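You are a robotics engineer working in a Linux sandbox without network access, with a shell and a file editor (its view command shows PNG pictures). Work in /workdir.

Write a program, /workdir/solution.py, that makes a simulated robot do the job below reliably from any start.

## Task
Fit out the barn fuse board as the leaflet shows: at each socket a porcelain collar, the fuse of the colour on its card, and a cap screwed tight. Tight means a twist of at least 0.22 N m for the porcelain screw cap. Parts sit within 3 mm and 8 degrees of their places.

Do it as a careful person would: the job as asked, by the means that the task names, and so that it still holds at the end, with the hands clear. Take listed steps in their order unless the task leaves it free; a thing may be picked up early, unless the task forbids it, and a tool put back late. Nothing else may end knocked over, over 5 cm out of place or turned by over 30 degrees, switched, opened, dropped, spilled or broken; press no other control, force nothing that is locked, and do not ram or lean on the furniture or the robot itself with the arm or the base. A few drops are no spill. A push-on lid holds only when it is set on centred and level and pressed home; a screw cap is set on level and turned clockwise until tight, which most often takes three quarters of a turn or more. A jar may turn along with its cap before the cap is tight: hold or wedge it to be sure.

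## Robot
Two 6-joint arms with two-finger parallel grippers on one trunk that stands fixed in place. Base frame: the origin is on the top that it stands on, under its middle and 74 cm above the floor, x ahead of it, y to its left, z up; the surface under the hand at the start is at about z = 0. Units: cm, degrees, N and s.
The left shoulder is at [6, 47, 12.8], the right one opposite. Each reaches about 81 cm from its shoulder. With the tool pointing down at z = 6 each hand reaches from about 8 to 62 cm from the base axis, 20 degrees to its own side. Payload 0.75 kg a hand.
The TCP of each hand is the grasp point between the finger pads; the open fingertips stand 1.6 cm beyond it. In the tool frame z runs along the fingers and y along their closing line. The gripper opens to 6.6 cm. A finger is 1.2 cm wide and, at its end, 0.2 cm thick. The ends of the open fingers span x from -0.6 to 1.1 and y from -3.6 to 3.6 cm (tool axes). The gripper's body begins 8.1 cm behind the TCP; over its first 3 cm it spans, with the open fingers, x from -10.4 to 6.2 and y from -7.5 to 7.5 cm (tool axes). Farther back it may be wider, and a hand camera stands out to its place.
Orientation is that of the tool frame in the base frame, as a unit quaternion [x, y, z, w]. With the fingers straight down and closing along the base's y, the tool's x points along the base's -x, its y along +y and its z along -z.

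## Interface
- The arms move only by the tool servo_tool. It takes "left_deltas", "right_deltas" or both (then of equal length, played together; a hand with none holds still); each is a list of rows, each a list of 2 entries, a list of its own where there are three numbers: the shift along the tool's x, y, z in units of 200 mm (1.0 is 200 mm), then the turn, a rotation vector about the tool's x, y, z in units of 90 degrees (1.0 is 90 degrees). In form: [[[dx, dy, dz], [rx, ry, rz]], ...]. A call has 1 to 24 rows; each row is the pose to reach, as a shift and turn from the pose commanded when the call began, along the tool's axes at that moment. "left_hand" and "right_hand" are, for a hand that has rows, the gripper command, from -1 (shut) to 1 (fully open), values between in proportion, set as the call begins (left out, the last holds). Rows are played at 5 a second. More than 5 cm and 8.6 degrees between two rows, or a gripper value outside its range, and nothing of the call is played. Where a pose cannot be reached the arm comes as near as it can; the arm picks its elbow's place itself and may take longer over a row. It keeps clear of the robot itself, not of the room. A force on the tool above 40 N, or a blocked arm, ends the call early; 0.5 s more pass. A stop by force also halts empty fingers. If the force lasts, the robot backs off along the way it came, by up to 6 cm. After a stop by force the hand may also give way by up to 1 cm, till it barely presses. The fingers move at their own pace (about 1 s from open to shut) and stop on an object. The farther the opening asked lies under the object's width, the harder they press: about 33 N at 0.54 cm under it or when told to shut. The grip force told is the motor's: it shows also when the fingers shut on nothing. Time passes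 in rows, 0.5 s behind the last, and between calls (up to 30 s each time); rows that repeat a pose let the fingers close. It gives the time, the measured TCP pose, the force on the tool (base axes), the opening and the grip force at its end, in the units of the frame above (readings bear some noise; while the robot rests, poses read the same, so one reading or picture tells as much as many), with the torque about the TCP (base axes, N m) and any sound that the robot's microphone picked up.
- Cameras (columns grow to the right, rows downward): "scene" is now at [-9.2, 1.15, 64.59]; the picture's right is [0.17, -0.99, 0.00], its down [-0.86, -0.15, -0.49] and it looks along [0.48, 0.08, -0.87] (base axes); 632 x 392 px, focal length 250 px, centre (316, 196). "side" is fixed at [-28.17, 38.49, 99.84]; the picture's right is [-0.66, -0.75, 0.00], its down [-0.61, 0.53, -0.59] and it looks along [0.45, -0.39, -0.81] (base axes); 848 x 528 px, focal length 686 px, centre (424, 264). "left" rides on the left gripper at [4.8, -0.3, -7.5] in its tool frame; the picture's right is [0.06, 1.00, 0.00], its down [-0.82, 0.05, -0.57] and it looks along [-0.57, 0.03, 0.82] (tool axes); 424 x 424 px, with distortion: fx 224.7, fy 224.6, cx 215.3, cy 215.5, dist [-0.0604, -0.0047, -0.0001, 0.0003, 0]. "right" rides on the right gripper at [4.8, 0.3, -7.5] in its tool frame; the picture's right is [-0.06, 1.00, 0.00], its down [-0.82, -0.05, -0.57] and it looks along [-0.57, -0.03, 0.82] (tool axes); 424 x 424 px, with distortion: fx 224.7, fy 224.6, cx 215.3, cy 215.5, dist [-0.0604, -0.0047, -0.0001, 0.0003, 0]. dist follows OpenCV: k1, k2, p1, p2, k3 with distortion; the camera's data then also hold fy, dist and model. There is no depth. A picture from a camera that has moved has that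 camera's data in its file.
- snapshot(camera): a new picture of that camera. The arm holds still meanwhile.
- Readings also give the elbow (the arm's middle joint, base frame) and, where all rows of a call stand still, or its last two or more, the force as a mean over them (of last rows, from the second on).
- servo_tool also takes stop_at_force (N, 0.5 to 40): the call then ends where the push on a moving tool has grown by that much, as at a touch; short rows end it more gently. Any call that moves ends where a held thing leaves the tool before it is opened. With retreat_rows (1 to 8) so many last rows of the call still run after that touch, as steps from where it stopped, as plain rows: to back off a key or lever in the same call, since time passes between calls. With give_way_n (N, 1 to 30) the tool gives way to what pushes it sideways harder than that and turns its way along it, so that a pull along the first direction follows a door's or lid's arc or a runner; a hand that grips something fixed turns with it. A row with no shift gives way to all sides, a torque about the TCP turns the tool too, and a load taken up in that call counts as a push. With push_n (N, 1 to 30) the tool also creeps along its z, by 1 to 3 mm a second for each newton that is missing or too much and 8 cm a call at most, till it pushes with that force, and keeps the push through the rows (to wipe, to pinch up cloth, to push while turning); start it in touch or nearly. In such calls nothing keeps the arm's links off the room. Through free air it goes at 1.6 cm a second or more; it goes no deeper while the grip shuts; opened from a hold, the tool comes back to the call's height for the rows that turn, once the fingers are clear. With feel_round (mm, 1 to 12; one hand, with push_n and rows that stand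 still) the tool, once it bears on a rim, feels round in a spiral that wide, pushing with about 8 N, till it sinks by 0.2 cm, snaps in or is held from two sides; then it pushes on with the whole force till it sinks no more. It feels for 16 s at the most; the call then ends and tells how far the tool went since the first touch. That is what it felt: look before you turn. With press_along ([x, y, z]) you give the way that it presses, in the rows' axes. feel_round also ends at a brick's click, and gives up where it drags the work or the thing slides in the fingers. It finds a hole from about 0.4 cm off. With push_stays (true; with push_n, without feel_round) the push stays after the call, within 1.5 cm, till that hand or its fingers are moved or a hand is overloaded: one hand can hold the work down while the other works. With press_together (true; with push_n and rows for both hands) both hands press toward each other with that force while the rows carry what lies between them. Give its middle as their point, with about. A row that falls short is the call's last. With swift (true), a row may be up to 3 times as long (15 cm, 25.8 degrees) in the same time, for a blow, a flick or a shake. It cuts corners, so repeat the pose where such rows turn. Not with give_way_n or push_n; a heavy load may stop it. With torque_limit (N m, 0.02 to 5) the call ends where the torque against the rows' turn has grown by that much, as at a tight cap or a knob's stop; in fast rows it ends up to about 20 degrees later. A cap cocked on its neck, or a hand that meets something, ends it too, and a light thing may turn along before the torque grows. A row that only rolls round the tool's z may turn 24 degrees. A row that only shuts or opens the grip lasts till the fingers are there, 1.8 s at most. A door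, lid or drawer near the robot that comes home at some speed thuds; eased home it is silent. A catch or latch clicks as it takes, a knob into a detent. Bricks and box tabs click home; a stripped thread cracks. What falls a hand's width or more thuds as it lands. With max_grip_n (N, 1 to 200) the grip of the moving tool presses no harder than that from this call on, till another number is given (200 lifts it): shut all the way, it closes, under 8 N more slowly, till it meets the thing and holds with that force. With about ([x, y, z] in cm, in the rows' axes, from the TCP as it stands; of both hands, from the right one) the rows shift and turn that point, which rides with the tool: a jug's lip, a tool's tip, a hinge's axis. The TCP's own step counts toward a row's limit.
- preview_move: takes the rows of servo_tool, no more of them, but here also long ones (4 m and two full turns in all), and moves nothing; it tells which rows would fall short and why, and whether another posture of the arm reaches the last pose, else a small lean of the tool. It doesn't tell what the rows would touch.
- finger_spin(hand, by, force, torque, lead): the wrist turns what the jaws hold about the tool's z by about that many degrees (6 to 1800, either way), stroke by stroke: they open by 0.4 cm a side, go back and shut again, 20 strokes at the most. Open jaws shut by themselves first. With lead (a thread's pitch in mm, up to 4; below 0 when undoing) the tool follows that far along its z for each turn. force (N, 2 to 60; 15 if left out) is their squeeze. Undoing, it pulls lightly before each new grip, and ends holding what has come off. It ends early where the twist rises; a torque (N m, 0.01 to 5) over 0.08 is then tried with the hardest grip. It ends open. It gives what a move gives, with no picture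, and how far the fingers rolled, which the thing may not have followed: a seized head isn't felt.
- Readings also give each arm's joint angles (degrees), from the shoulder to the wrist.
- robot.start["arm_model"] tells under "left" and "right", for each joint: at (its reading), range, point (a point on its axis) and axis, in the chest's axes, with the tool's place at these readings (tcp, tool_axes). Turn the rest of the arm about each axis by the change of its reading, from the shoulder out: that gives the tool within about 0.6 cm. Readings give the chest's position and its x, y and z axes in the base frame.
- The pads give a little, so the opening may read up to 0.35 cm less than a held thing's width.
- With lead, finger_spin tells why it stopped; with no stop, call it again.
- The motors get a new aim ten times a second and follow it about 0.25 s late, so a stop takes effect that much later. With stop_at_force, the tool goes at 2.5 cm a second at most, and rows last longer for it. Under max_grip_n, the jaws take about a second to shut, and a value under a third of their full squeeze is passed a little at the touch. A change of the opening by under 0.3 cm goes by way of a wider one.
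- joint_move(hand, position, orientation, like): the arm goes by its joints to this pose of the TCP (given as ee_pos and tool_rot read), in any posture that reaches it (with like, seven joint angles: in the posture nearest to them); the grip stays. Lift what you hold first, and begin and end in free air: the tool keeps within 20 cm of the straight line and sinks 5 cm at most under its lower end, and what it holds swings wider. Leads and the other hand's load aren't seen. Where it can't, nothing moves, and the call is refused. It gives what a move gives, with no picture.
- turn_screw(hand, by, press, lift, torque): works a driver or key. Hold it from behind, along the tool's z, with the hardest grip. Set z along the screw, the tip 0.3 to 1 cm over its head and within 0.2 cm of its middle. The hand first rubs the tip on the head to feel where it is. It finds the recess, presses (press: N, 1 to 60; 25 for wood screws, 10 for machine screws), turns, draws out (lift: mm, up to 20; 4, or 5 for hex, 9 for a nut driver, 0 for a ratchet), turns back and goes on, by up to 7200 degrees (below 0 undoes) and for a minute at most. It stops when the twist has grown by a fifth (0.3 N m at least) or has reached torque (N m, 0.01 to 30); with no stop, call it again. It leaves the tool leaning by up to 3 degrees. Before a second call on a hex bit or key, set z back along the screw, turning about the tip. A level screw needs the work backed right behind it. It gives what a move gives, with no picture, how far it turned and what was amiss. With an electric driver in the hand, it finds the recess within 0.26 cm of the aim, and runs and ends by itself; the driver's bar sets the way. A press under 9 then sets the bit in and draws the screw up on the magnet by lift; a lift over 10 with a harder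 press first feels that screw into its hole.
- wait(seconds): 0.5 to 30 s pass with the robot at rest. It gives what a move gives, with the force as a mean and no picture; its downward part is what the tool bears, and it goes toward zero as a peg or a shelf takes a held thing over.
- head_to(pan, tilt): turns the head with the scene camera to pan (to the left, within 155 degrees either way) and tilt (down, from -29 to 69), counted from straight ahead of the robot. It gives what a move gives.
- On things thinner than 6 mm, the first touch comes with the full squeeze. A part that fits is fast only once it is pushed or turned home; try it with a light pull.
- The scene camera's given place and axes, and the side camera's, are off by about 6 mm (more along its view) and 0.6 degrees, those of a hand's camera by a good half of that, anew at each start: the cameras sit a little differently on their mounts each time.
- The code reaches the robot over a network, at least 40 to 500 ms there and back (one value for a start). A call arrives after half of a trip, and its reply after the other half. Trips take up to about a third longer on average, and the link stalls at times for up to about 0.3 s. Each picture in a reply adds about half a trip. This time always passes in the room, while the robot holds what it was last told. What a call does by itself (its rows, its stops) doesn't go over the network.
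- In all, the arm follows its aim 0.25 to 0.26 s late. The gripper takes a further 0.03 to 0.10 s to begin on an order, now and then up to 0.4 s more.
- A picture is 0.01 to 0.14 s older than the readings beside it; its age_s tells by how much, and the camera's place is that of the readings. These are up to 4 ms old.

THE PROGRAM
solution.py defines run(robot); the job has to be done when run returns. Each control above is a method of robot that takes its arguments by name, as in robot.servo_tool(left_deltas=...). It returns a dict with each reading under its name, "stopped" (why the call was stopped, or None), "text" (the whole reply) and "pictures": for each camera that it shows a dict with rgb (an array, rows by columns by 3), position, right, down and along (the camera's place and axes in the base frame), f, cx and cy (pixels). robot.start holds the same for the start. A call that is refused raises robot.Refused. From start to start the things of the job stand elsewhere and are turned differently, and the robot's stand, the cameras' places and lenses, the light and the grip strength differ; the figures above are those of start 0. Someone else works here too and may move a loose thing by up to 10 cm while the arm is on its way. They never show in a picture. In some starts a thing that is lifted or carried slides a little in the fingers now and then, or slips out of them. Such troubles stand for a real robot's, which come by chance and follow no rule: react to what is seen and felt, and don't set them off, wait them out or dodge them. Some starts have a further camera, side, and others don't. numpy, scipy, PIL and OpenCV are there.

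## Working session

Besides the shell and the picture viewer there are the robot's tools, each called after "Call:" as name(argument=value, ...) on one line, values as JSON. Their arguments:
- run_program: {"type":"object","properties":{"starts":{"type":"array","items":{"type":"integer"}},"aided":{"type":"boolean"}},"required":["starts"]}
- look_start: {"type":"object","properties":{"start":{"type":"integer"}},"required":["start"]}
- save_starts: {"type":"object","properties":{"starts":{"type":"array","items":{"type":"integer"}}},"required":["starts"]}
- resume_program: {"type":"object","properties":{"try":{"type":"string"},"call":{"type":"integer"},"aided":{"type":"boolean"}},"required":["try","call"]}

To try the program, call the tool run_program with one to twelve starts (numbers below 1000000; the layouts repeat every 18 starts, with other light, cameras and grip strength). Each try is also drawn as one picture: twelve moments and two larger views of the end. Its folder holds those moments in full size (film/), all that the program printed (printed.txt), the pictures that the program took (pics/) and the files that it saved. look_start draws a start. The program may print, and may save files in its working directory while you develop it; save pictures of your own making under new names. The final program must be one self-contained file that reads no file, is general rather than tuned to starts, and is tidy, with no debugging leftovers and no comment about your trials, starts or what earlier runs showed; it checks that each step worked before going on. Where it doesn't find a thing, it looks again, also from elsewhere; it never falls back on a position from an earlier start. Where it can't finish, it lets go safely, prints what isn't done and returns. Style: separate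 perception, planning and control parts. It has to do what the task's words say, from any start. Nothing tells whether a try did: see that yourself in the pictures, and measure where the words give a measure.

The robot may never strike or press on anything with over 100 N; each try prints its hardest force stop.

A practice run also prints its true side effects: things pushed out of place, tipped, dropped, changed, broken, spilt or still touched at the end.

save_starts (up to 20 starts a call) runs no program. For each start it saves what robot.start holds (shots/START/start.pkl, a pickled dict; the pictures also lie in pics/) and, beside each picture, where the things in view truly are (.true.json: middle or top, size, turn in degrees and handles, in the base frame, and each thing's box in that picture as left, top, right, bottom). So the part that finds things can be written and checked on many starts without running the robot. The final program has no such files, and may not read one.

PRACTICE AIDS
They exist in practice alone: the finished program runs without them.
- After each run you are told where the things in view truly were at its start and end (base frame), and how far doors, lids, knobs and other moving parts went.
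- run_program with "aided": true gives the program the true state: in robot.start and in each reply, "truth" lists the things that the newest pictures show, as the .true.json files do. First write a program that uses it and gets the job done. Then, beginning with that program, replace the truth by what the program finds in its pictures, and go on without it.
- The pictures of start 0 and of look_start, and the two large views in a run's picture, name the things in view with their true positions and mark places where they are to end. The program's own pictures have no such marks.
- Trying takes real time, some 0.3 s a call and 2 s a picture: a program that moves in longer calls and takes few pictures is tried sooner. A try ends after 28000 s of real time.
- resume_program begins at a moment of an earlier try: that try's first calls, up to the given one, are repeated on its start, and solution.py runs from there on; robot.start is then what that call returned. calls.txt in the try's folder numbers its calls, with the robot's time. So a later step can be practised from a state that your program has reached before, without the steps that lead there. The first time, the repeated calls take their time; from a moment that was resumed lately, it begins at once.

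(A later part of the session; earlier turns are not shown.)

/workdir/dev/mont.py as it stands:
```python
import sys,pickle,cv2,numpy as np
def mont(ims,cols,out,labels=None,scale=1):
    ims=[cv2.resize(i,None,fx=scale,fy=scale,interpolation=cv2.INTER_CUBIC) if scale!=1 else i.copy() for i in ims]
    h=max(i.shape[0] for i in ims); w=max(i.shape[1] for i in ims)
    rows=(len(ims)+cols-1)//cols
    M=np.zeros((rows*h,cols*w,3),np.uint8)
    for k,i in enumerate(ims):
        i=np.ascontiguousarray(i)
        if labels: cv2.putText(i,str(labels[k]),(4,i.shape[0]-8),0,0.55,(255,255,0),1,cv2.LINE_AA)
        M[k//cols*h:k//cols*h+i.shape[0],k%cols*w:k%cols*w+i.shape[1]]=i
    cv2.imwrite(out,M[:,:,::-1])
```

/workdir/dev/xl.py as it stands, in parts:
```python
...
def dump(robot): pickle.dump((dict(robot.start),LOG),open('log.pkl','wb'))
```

View /workdir/v/a.png

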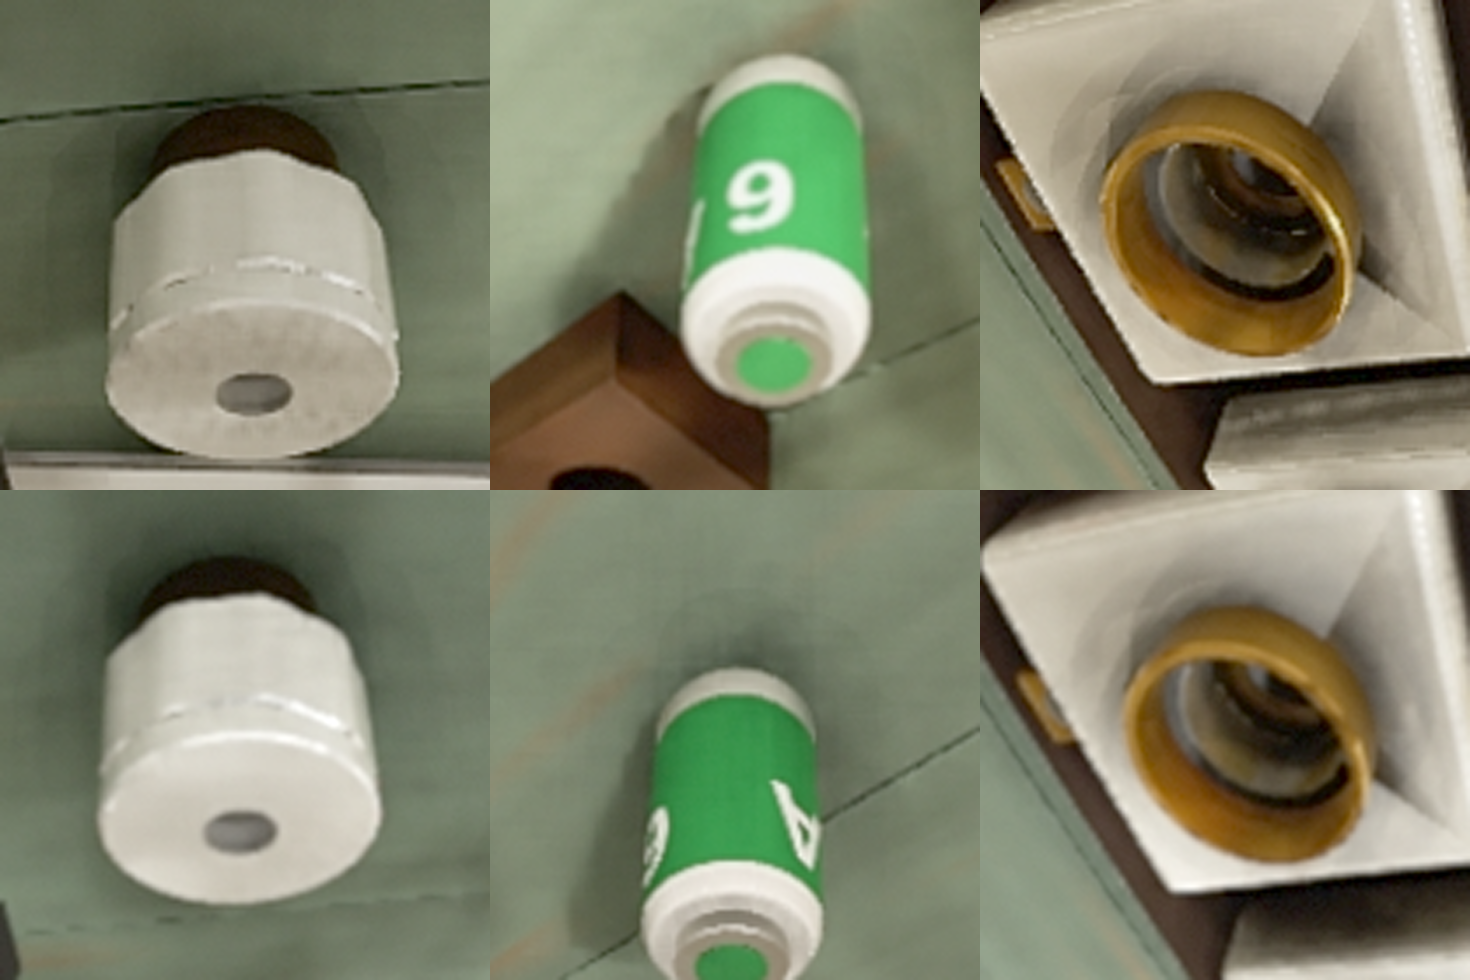

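```bash
cd /workdir; cat > dev/e1.py <<'EOF'
import sys; sys.path.insert(0,'dev')
from mont import *
from scipy.optimize import least_squares
from scipy.spatial.transform import Rotation as Rot
np.set_printoptions(precision=2,suppress=True,linewidth=200)
def proj(P,R,t,p):
    q=(P-t)@R
    x=q[:,:2]/q[:,2:]
    if 'dist' in p:
        r2=(x**2).sum(1,keepdims=True); x=x*(1+p['dist'][0]*r2+p['dist'][1]*r2**2)
    return x*p['f']+[p['cx'],p['cy']]
a=np.linspace(0,2*np.pi,48)
def truepose(p,th):
    R=np.stack([p['right'],p['down'],p['along']],1); t=p['position']
    H,W=p['rgb'].shape[:2]
    th=[x for x in th if 'box' in x and x['size'][0]<6 and x['box'][0]>0 and x['box'][1]>0 and x['box'][2]<W-1 and x['box'][3]<H-1]
    def res(v):
        R2=Rot.from_rotvec(v[:3]).as_matrix()@R; t2=t+v[3:]
        o=[]
        for x in th:
            r=x['size'][0]/2
            P=np.vstack([np.stack([x['centre'][0]+r*np.cos(a),x['centre'][1]+r*np.sin(a),0*a+z],1) for z in x['foot_top_z']])
            u=proj(P,R2,t2,p); o+=list(np.r_[u.min(0),u.max(0)]-x['box'])
        return np.array(o)
    r=least_squares(res,np.zeros(6),loss='cauchy')
    return Rot.from_rotvec(r.x[:3]).as_matrix()@R,t+r.x[3:],len(th)
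if __name__=='__main__':
    import json
    ims=[]
    for i,cam,z in ((4,'right',1.5),(4,'right',4.5),(12,'right',1.5),(12,'right',4.5)):
        s=pickle.load(open(f'shots/{i}/start.pkl','rb')); p=s['pictures'][cam]
        th=json.load(open(f'shots/{i}/pics/000_scene.true.json'))['things']
        b=[t for t in th if t['name']=='fuse block'][0]['centre']
        R,t,n=truepose(p,json.load(open(f'shots/{i}/pics/000_{cam}.true.json'))['things'])
        X,Y=np.meshgrid(b[0]+22-np.arange(450)/25,b[1]-13+18-np.arange(900)/25,indexing='ij')
        u=proj(np.stack([X.ravel(),Y.ravel(),0*X.ravel()+z],1),R,t,p).reshape(450,900,2).astype(np.float32)
        im=cv2.remap(p['rgb'],u[...,0],u[...,1],cv2.INTER_CUBIC)
        im[::50,::4]=255;im[::4,::50]=255
        ims.append(im); print(n)
    mont(ims,2,'v/a.png')
EOF
python3 dev/e1.py
```

```text
4
4
2
2
```

View /workdir/v/a.png

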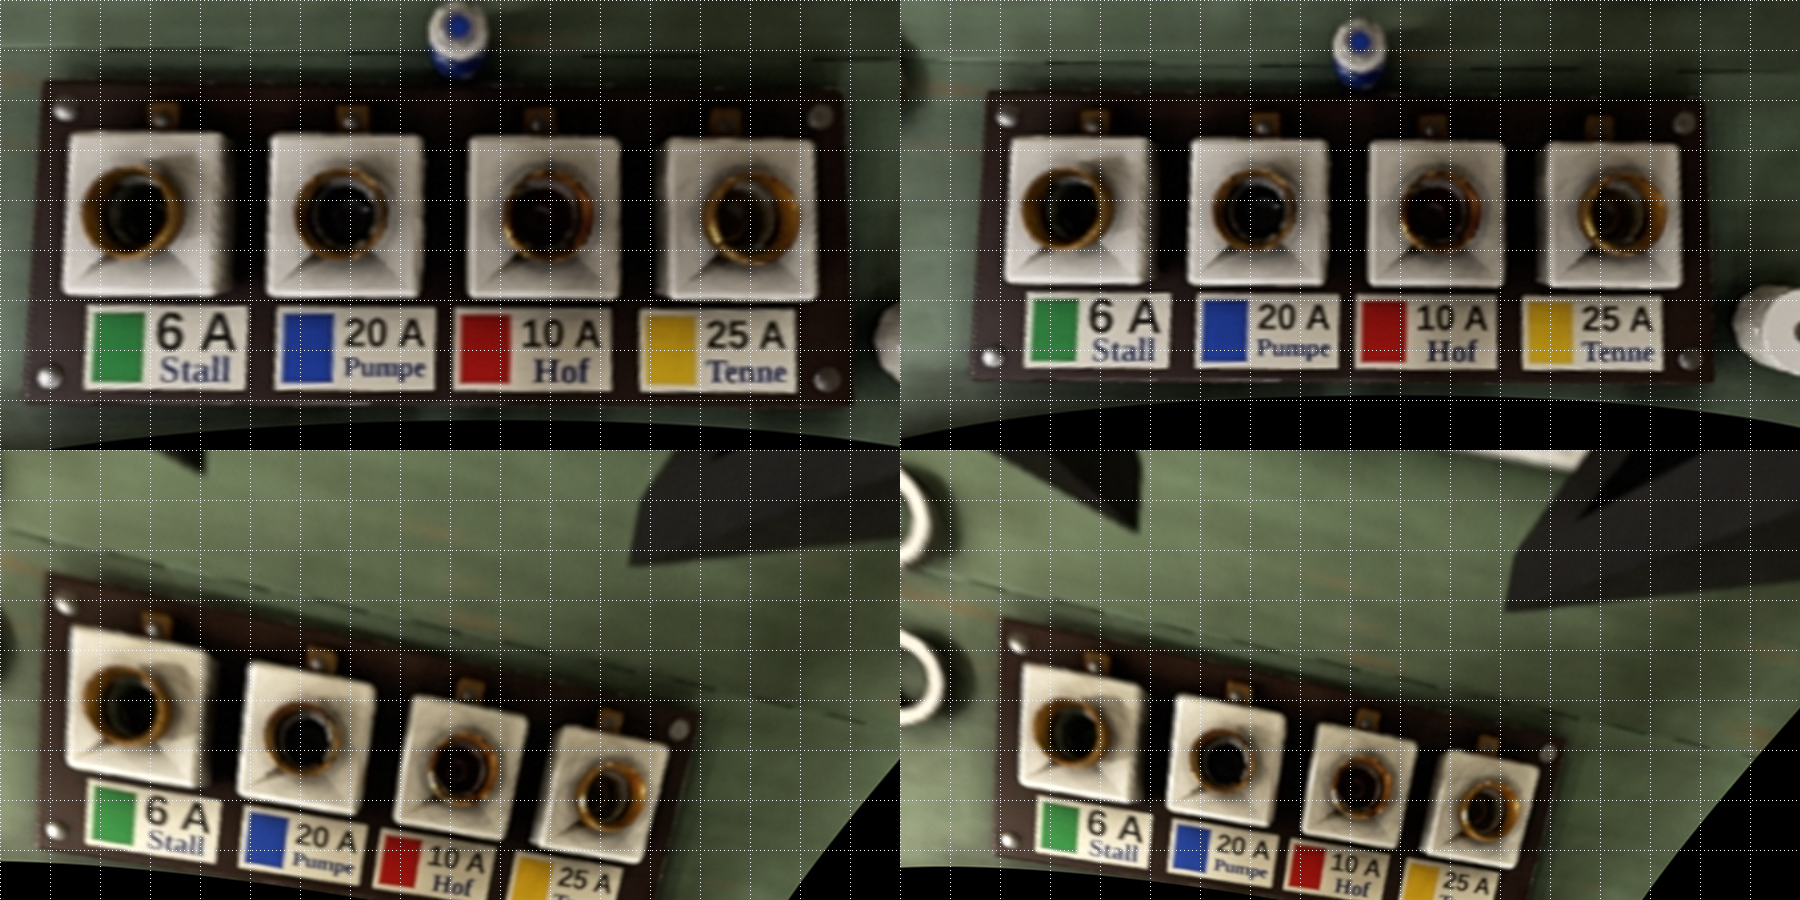

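```bash
cd /workdir; cat > dev/vis.py <<'EOF'
import numpy as np, cv2, pickle, json
from scipy.spatial.transform import Rotation as Rot
from scipy.optimize import least_squares
np.set_printoptions(precision=3,suppress=True,linewidth=200)
def rv(w): return cv2.Rodrigues(np.asarray(w,float))[0]
class View:
    def __init__(s,p):
        s.rgb=p['rgb']; s.im=p['rgb'].astype(np.float32)
        s.f=np.array([p['f'],p.get('fy',p['f'])]); s.c=np.array([p['cx'],p['cy']])-0.5
        s.k=np.array(p.get('dist',[0,0,0,0,0]),float)
        R=np.stack([p['right'],p['down'],p['along']],1); u,_,v=np.linalg.svd(R)
        s.R=u@v; s.t=np.array(p['position'],float); s.h,s.w=s.im.shape[:2]
    def px(s,q):
        z=np.maximum(q[...,2:],1e-3); x=q[...,:2]/z
        r2=np.minimum((x**2).sum(-1,keepdims=True),3.0)
        k=s.k; a,b=x[...,:1],x[...,1:]
        d=x*(1+k[0]*r2+k[1]*r2**2)+np.concatenate([2*k[2]*a*b+k[3]*(r2+2*a*a),k[2]*(r2+2*b*b)+2*k[3]*a*b],-1)
        return d*s.f+s.c
    def ray(s,u):
        d=(np.asarray(u,float)-s.c)/s.f; x=d.copy()
        for _ in range(8):
            r2=(x**2).sum(-1,keepdims=True); x=d/(1+s.k[0]*r2+s.k[1]*r2**2)
        q=np.concatenate([x,np.ones_like(x[...,:1])],-1); return q/np.linalg.norm(q,axis=-1,keepdims=True)
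    def sample(s,u):
        sh=u.shape[:-1]; u=u.reshape(-1,sh[-1],2).astype(np.float32)
        return cv2.remap(s.im,u[...,0],u[...,1],cv2.INTER_LINEAR,borderMode=cv2.BORDER_REPLICATE).reshape(*sh,3)
def measure(v,u,n,col,L):
    """edge offset along n; col = expected colour step along +n"""
    d=np.arange(-L-1,L+1.01,0.5); t=np.stack([-n[:,1],n[:,0]],1)
    P=u[:,None]+d[None,:,None]*n[:,None]
    I=(v.sample(P)+v.sample(P+t[:,None])+v.sample(P-t[:,None]))/3
    g=((I[:,2:]-I[:,:-2])*col[:,None]).sum(-1); dd=d[1:-1]
    pk=np.zeros_like(g); pk[:,1:-1]=np.where((g[:,1:-1]>=g[:,2:])&(g[:,1:-1]>g[:,:-2]),g[:,1:-1],0)
    k=np.clip((pk*np.exp(-0.5*(dd/L)**2)).argmax(1),2,len(dd)-3); i=np.arange(len(u))
    a,b,c=g[i,k-1],g[i,k],g[i,k+1]
    off=dd[k]+0.5*np.clip(0.5*(a-c)/np.minimum(a-2*b+c,-1e-6),-1,1)
    return off,pk[i,k]
EOF
cat > dev/board_cal.py <<'EOF'
import sys; sys.path.insert(0,'/workdir/dev')
from vis import *
from mont import mont
COL=[(40,150,60),(30,70,190),(200,30,30),(220,180,30)]
P0=dict(pitch=7.2,zb=1.5,zt=4.2,zn=5.2,bx0=-2.8,bx1=2.8,by=2.7,rn=1.5,ri=1.35,cw=3.1,ch=1.6,p0=2.85,p1=0.85,ph=1.35,
        cx0=-5.2,cx1=-5.2,cx2=-5.2,cx3=-5.2,cy0=10.8,cy1=3.4,cy2=-3.6,cy3=-10.8,ca0=0,ca1=0,ca2=0,ca3=0,ins=0.1)
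W=np.ones(3)/3**.5
def unit(v): v=np.array(v,float); return v/np.linalg.norm(v)
def model(p,eye,sel=None):
    """points, tangents (with the outside on the right seen from above), colour steps outward"""
    P=[];T=[];C=[];K=[];V=[]
    def seg(a,b,col,kind,n=8,vis=True):
        a=np.array(a,float);b=np.array(b,float);s=np.linspace(0.14,0.86,n)[:,None]
        P.append(a+(b-a)*s);T.append(np.tile(unit(b-a),(n,1)));C.append(np.tile(col,(n,1)));K.extend([kind]*n);V.extend([vis]*n)
    for i in range(4):
        c=np.array([p[f'cx{i}'],p[f'cy{i}'],p['zb']]);Rz=rv([0,0,np.radians(p[f'ca{i}'])])
        for kind,(x0,x1,y0,y1),col in (('card',(-p['ch'],p['ch'],-p['cw'],p['cw']),-W),('patch',(-p['ph'],p['ph'],p['p1'],p['p0']),unit(np.array([225,220,205])-COL[i]))):
            q=[c+Rz@np.array(x) for x in ((x0,y0,0),(x1,y0,0),(x1,y1,0),(x0,y1,0))]
            for k in range(4): seg(q[k],q[(k+1)%4],col,f'{kind}{k}',10 if kind=='card' and k%2 else 5)
        y=(1.5-i)*p['pitch']
        q=[np.array(x) for x in ((p['bx0'],y-p['by'],0),(p['bx1'],y-p['by'],0),(p['bx1'],y+p['by'],0),(p['bx0'],y+p['by'],0))]
        for k in range(4):
            a,b=q[k],q[(k+1)%4]; out=unit([b[1]-a[1],a[0]-b[0],0])
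            side=(eye-a)@out
            seg(a+[0,0,p['zt']],b+[0,0,p['zt']],-W,f'top{k}',8,side<-0.5)
        a=np.linspace(0,2*np.pi,24,endpoint=False);e=np.stack([np.cos(a),np.sin(a),0*a],1);t=np.stack([-np.sin(a),np.cos(a),0*a],1)
        d=eye-[0,y,p['zt']]; f=e@d
        for z,vis,kind in ((p['zn'],f<p['rn']-0.3,'neck'),(p['zt'],f>p['rn']+1.5,'foot')):
            P.append(e*p['rn']+[0,y,z]);T.append(t);C.append(np.tile(unit([0.15,0.45,0.9]),(24,1)));K.extend([kind]*24);V.extend(vis)
        P.append(e*p['ri']+[0,y,p['zn']]);T.append(t);C.append(np.tile(unit([0.8,0.55,0.15]),(24,1)));K.extend(['bore']*24);V.extend(f>p['rn']+2)
    return np.vstack(P),np.vstack(T),np.vstack(C),np.array(K),np.array(V)
def hidden(p,P,eye):
    h=np.zeros(len(P),bool)
    for i in range(4):
        y=(1.5-i)*p['pitch']
        for lo,hi in (((p['bx0']-.1,y-p['by']-.1,0),(p['bx1']+.1,y+p['by']+.1,p['zt']-0.05)),):
            d=eye-P
            with np.errstate(divide='ignore',invalid='ignore'):
                a=(np.array(lo)-P)/d;b=(np.array(hi)-P)/d
            t0=np.minimum(a,b).max(1);t1=np.maximum(a,b).min(1)
            h|=(t1>t0)&(t1>0.02)
    return h
def fmask(v):
    m=np.zeros((v.h,v.w),np.uint8)
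    for poly in ([(152,160),(152,215),(75,424),(0,424),(0,205)],[(280,160),(280,215),(350,424),(424,424),(424,205)]): cv2.fillPoly(m,[np.array(poly)],1)
    return m>0
def observe(v,p,R,t,L):
    P,T,C,K,V=model(p,t); V=V&~hidden(p,P,t)
    q=(P-t)@R;u=v.px(q);d=v.px((P+0.01*T-t)@R)-u;d/=np.linalg.norm(d,axis=1,keepdims=True)+1e-12
    n=np.stack([-d[:,1],d[:,0]],1)
    V&=(q[:,2]>2)&(u>5).all(1)&(u[:,0]<v.w-6)&(u[:,1]<v.h-6)&(np.abs(q[:,:2]/q[:,2:]).max(1)<1.3)
    ui=np.clip(u,0,v.w-1).astype(int); V&=~fmask(v)[ui[:,1],ui[:,0]]
    idx=np.nonzero(V)[0]
    off,st=measure(v,u[idx],n[idx],C[idx],L)
    ok=st>12
    return idx[ok],(u[idx]+off[:,None]*n[idx])[ok],n[idx][ok],K
def fit(v,p,R,t,Ls=(12,8,5,3,2,2)):
    for L in Ls:
        idx,m,n,K=observe(v,p,R,t,L); P=model(p,t)[0][idx]
        f=lambda x:((v.px((P-t-x[3:])@(rv(x[:3])@R))-m)*n).sum(1)
        r=least_squares(f,np.zeros(6),loss='cauchy',f_scale=L/4,max_nfev=15)
        R=rv(r.x[:3])@R;t=t+r.x[3:]
    return R,t,r.fun
def init(v,p,R,t):
    im=cv2.GaussianBlur(v.im,(0,0),1); best=None
    hsv=cv2.cvtColor(im/255,cv2.COLOR_RGB2HSV)
    ms=[(abs((hsv[...,0]-h+180)%360-180)<w)&(hsv[...,1]>0.5)&(hsv[...,2]>0.25) for h,w in ((135,22),(222,22),(0,14),(48,10))]
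    pts=[np.array([(p[f'cx{i}']+a,p[f'cy{i}']+b,p['zb']) for a in (-1,0,1) for b in (1.1,1.85,2.6)]) for i in range(4)]
    for dx in np.arange(-3,3.1,0.3):
        for dy in np.arange(-3,3.1,0.3):
          for a in (-4,0,4):
            s=0;R2=rv([0,0,np.radians(a)])@R
            for i in range(4):
                u=v.px((pts[i]-t-[dx,dy,0])@R2).round().astype(int);ok=(u>=0).all(1)&(u<v.w).all(1)
                s+=ms[i][u[ok,1],u[ok,0]].sum()
            if best is None or s>best[0]: best=(s,R2,t+[dx,dy,0])
    return best[1],best[2]
def draw(v,p,R,t,S=2):
    im=cv2.resize(v.rgb,None,fx=S,fy=S,interpolation=cv2.INTER_CUBIC)
    P,T,C,K,V=model(p,t);V&=~hidden(p,P,t);q=(P-t)@R
    for u in v.px(q[V&(q[:,2]>2)]): cv2.circle(im,tuple(((u+.5)*S*8-4).astype(int)),8,(255,0,255),-1,cv2.LINE_AA,3)
    return im
if __name__=='__main__':
    D=[];p=dict(P0)
    for st in (8,0,2,11):
        s,L=pickle.load(open(f'runs/004_start{st}/log.pkl','rb'))
        b=[t for t in s['truth'] if t['name']=='fuse block'][0]['centre']
        o=np.array([b[0]+13,b[1]-13,0])
        for k in list(range(1,12))+list(range(16,23)):
            v=View(L[k]['pic']['pictures'][L[k]['side']]);R,t=init(v,p,v.R,v.t-o);R,t,r=fit(v,p,R,t)
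            D.append(dict(st=st,k=k,v=v,R=R,t=t,o=o,e=L[k]));print(st,k,len(r),np.median(abs(r)).round(2),t+o-v.t,Rot.from_matrix(R@v.R.T).as_rotvec(degrees=True))
    pickle.dump(D,open('dev/D.pkl','wb'))
    mont([draw(d['v'],p,d['R'],d['t']) for d in (D[0],D[3],D[5],D[14])],2,'v/a.png')
EOF
python3 dev/board_cal.py
```

```text
8 1 351 0.41 [ 0.586  0.401 -0.492] [0.311 3.1   0.001]
8 2 222 0.33 [-1.828  0.41  -0.955] [ 0.088 -3.393 -0.179]
8 3 162 0.23 [-1.982  0.266 -0.928] [ 0.385 -4.667 -0.154]
8 4 210 0.28 [-2.06   0.289 -0.92 ] [ 0.375 -4.618 -0.094]
8 5 164 0.29 [-2.209  0.468 -0.735] [-0.713 -5.065 -0.157]
8 6 318 0.36 [-0.978 -0.02  -0.561] [ 0.325 -1.392 -0.06 ]
8 7 296 0.35 [-1.094  0.063 -0.55 ] [ 0.066 -2.34  -0.391]
8 8 249 0.39 [-1.428  0.159 -1.096] [ 0.383 -2.9    0.024]
8 9 197 0.38 [-1.015 -0.07  -1.2  ] [ 0.894 -1.615  0.425]
8 10 268 0.33 [ 0.226  0.39  -0.484] [ 0.266  2.469 -0.24 ]
8 11 166 0.17 [-0.926  0.268 -0.54 ] [ 1.063 -0.654  0.049]
8 16 346 0.41 [ 0.165 -1.594 -0.7  ] [ 2.165 -2.461  4.029]
8 17 288 0.41 [-0.946 -1.446 -0.983] [ 1.997 -4.979  3.566]
8 18 193 0.4 [-1.225 -1.095 -0.919] [ 1.479 -6.186  2.943]
8 19 169 0.38 [-1.592 -1.154 -0.716] [ 1.737 -6.522  3.019]
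8 20 305 0.37 [-1.532 -1.016 -0.323] [ 2.031 -5.731  3.093]
8 21 230 0.52 [-1.616 -1.162 -0.376] [ 0.455 -3.155  2.035]
8 22 200 0.51 [-1.856 -1.262 -0.518] [ 0.454 -3.909  2.167]
0 1 347 0.39 [0.302 0.194 0.097] [ 1.088  3.828 -0.563]
0 2 217 0.4 [-1.491  0.538 -0.122] [ 0.291 -0.682 -0.937]
0 3 143 0.3 [-2.321  0.304 -0.438] [ 1.106 -4.14  -0.985]
0 4 209 0.35 [-2.125  0.235 -0.279] [ 1.131 -3.057 -0.785]
0 5 149 0.25 [-2.743  0.083 -0.465] [ 1.529 -5.131 -0.86 ]
0 6 325 0.36 [-1.523  0.003 -0.069] [ 1.257 -1.187 -0.923]
0 7 294 0.39 [-1.802 -0.022 -0.197] [ 1.332 -2.686 -1.369]
0 8 245 0.52 [-1.843  0.105 -0.675] [ 1.369 -1.832 -0.723]
0 9 185 0.61 [-1.533 -0.096 -0.71 ] [ 1.748 -0.957 -0.316]
0 10 270 0.43 [-0.184  0.429  0.166] [ 0.551  2.673 -0.871]
0 11 163 0.28 [-0.871  0.03  -0.006] [ 2.04   1.033 -0.57 ]
0 16 338 0.29 [-0.098 -0.583 -0.709] [ 1.405 -0.174  1.114]
0 17 283 0.26 [-1.098 -0.643 -0.927] [ 1.579 -2.862  0.974]
0 18 189 0.22 [-0.638 -0.448 -0.816] [ 1.135 -1.612  0.714]
0 19 164 0.19 [-1.657 -0.426 -0.75 ] [ 1.028 -4.34   0.805]
0 20 307 0.29 [-1.396 -0.232 -0.532] [ 0.932 -2.797  0.785]
0 21 229 0.36 [-1.298 -0.618 -0.486] [ 0.953 -2.243  1.33 ]
0 22 209 0.42 [-1.081 -0.839 -0.328] [ 1.69  -1.474  1.169]
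2 1 339 0.41 [ 0.475 -0.154 -0.384] [-2.006  3.559  1.767]
2 2 201 0.37 [-2.262 -0.393 -1.086] [-1.342 -4.324  1.563]
2 3 134 0.23 [-1.725  0.069 -0.651] [-2.627 -2.845  1.391]
2 4 203 0.31 [-1.993 -0.204 -0.774] [-1.956 -3.884  1.501]
2 5 142 0.23 [-1.653 -0.362 -0.432] [-1.573 -3.081  1.505]
2 6 330 0.38 [-0.521 -0.41  -0.297] [-1.352 -0.197  1.581]
2 7 304 0.37 [-0.859 -0.336 -0.533] [-1.156 -2.173  1.511]
2 8 220 0.39 [-1.078 -0.277 -1.036] [-2.541 -2.75   0.565]
2 9 160 0.56 [-0.924 -0.242 -1.328] [-2.875 -2.721  0.069]
2 10 229 0.37 [ 0.557 -0.03  -0.269] [-1.675  4.105  1.96 ]
2 11 142 0.17 [-0.374 -0.353 -0.558] [-0.516  2.263  1.801]
2 16 343 0.26 [-0.745  0.177  0.422] [-2.951  3.441  0.312]
2 17 292 0.28 [-0.929  0.21   0.278] [-2.83   2.483  1.008]
2 18 212 0.28 [-0.805  0.268  0.37 ] [-3.339  2.22   1.519]
2 19 171 0.25 [-1.648  0.277  0.02 ] [-3.307 -0.341  1.467]
2 20 331 0.27 [-1.099  0.357 -0.125] [-3.457  1.469  1.456]
2 21 245 0.37 [-1.058  0.359 -0.044] [-2.626  0.311  2.867]
2 22 211 0.42 [-0.949  0.283  0.193] [-1.674  1.09   2.913]
11 1 359 0.39 [ 0.596  0.685 -0.655] [-2.221 -0.172  2.329]
11 2 210 0.31 [-1.793  0.655 -1.083] [-2.883 -6.628  3.217]
11 3 144 0.2 [-2.097  0.414 -1.099] [-2.621 -8.332  3.697]
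11 4 205 0.28 [-1.669  0.53  -0.966] [-2.624 -6.52   3.187]
11 5 152 0.25 [-1.836  0.542 -0.63 ] [-2.561 -7.264  3.6  ]
11 6 330 0.32 [-0.644  0.697 -0.19 ] [-2.552 -3.364  3.717]
11 7 272 0.3 [-1.008  0.238 -0.412] [-2.451 -5.447  4.138]
11 8 241 0.42 [-1.354  0.42  -0.953] [-2.738 -6.807  4.303]
11 9 229 0.52 [-1.177  0.133 -1.02 ] [-1.957 -6.006  4.535]
11 10 254 0.31 [-1.634  0.795 -1.076] [-2.347 -5.26   2.614]
11 11 150 0.2 [-0.521  0.201 -0.808] [-1.471 -2.163  3.264]
11 16 352 0.33 [ 0.843 -0.622 -0.023] [-0.426  2.835  2.036]
11 17 292 0.34 [-0.265 -0.35  -0.231] [-0.97   0.261  2.268]
11 18 180 0.33 [-0.343 -0.208 -0.202] [-1.515 -0.364  2.426]
11 19 160 0.37 [-1.36  -0.546 -0.271] [-1.147 -2.469  2.468]
11 20 327 0.34 [-1.253 -0.375 -0.236] [-1.214 -0.53   2.44 ]
11 21 229 0.42 [-0.876 -0.465  0.063] [-1.414  0.519  3.016]
11 22 210 0.45 [-0.531 -0.668  0.255] [-0.336  1.668  2.63 ]
```

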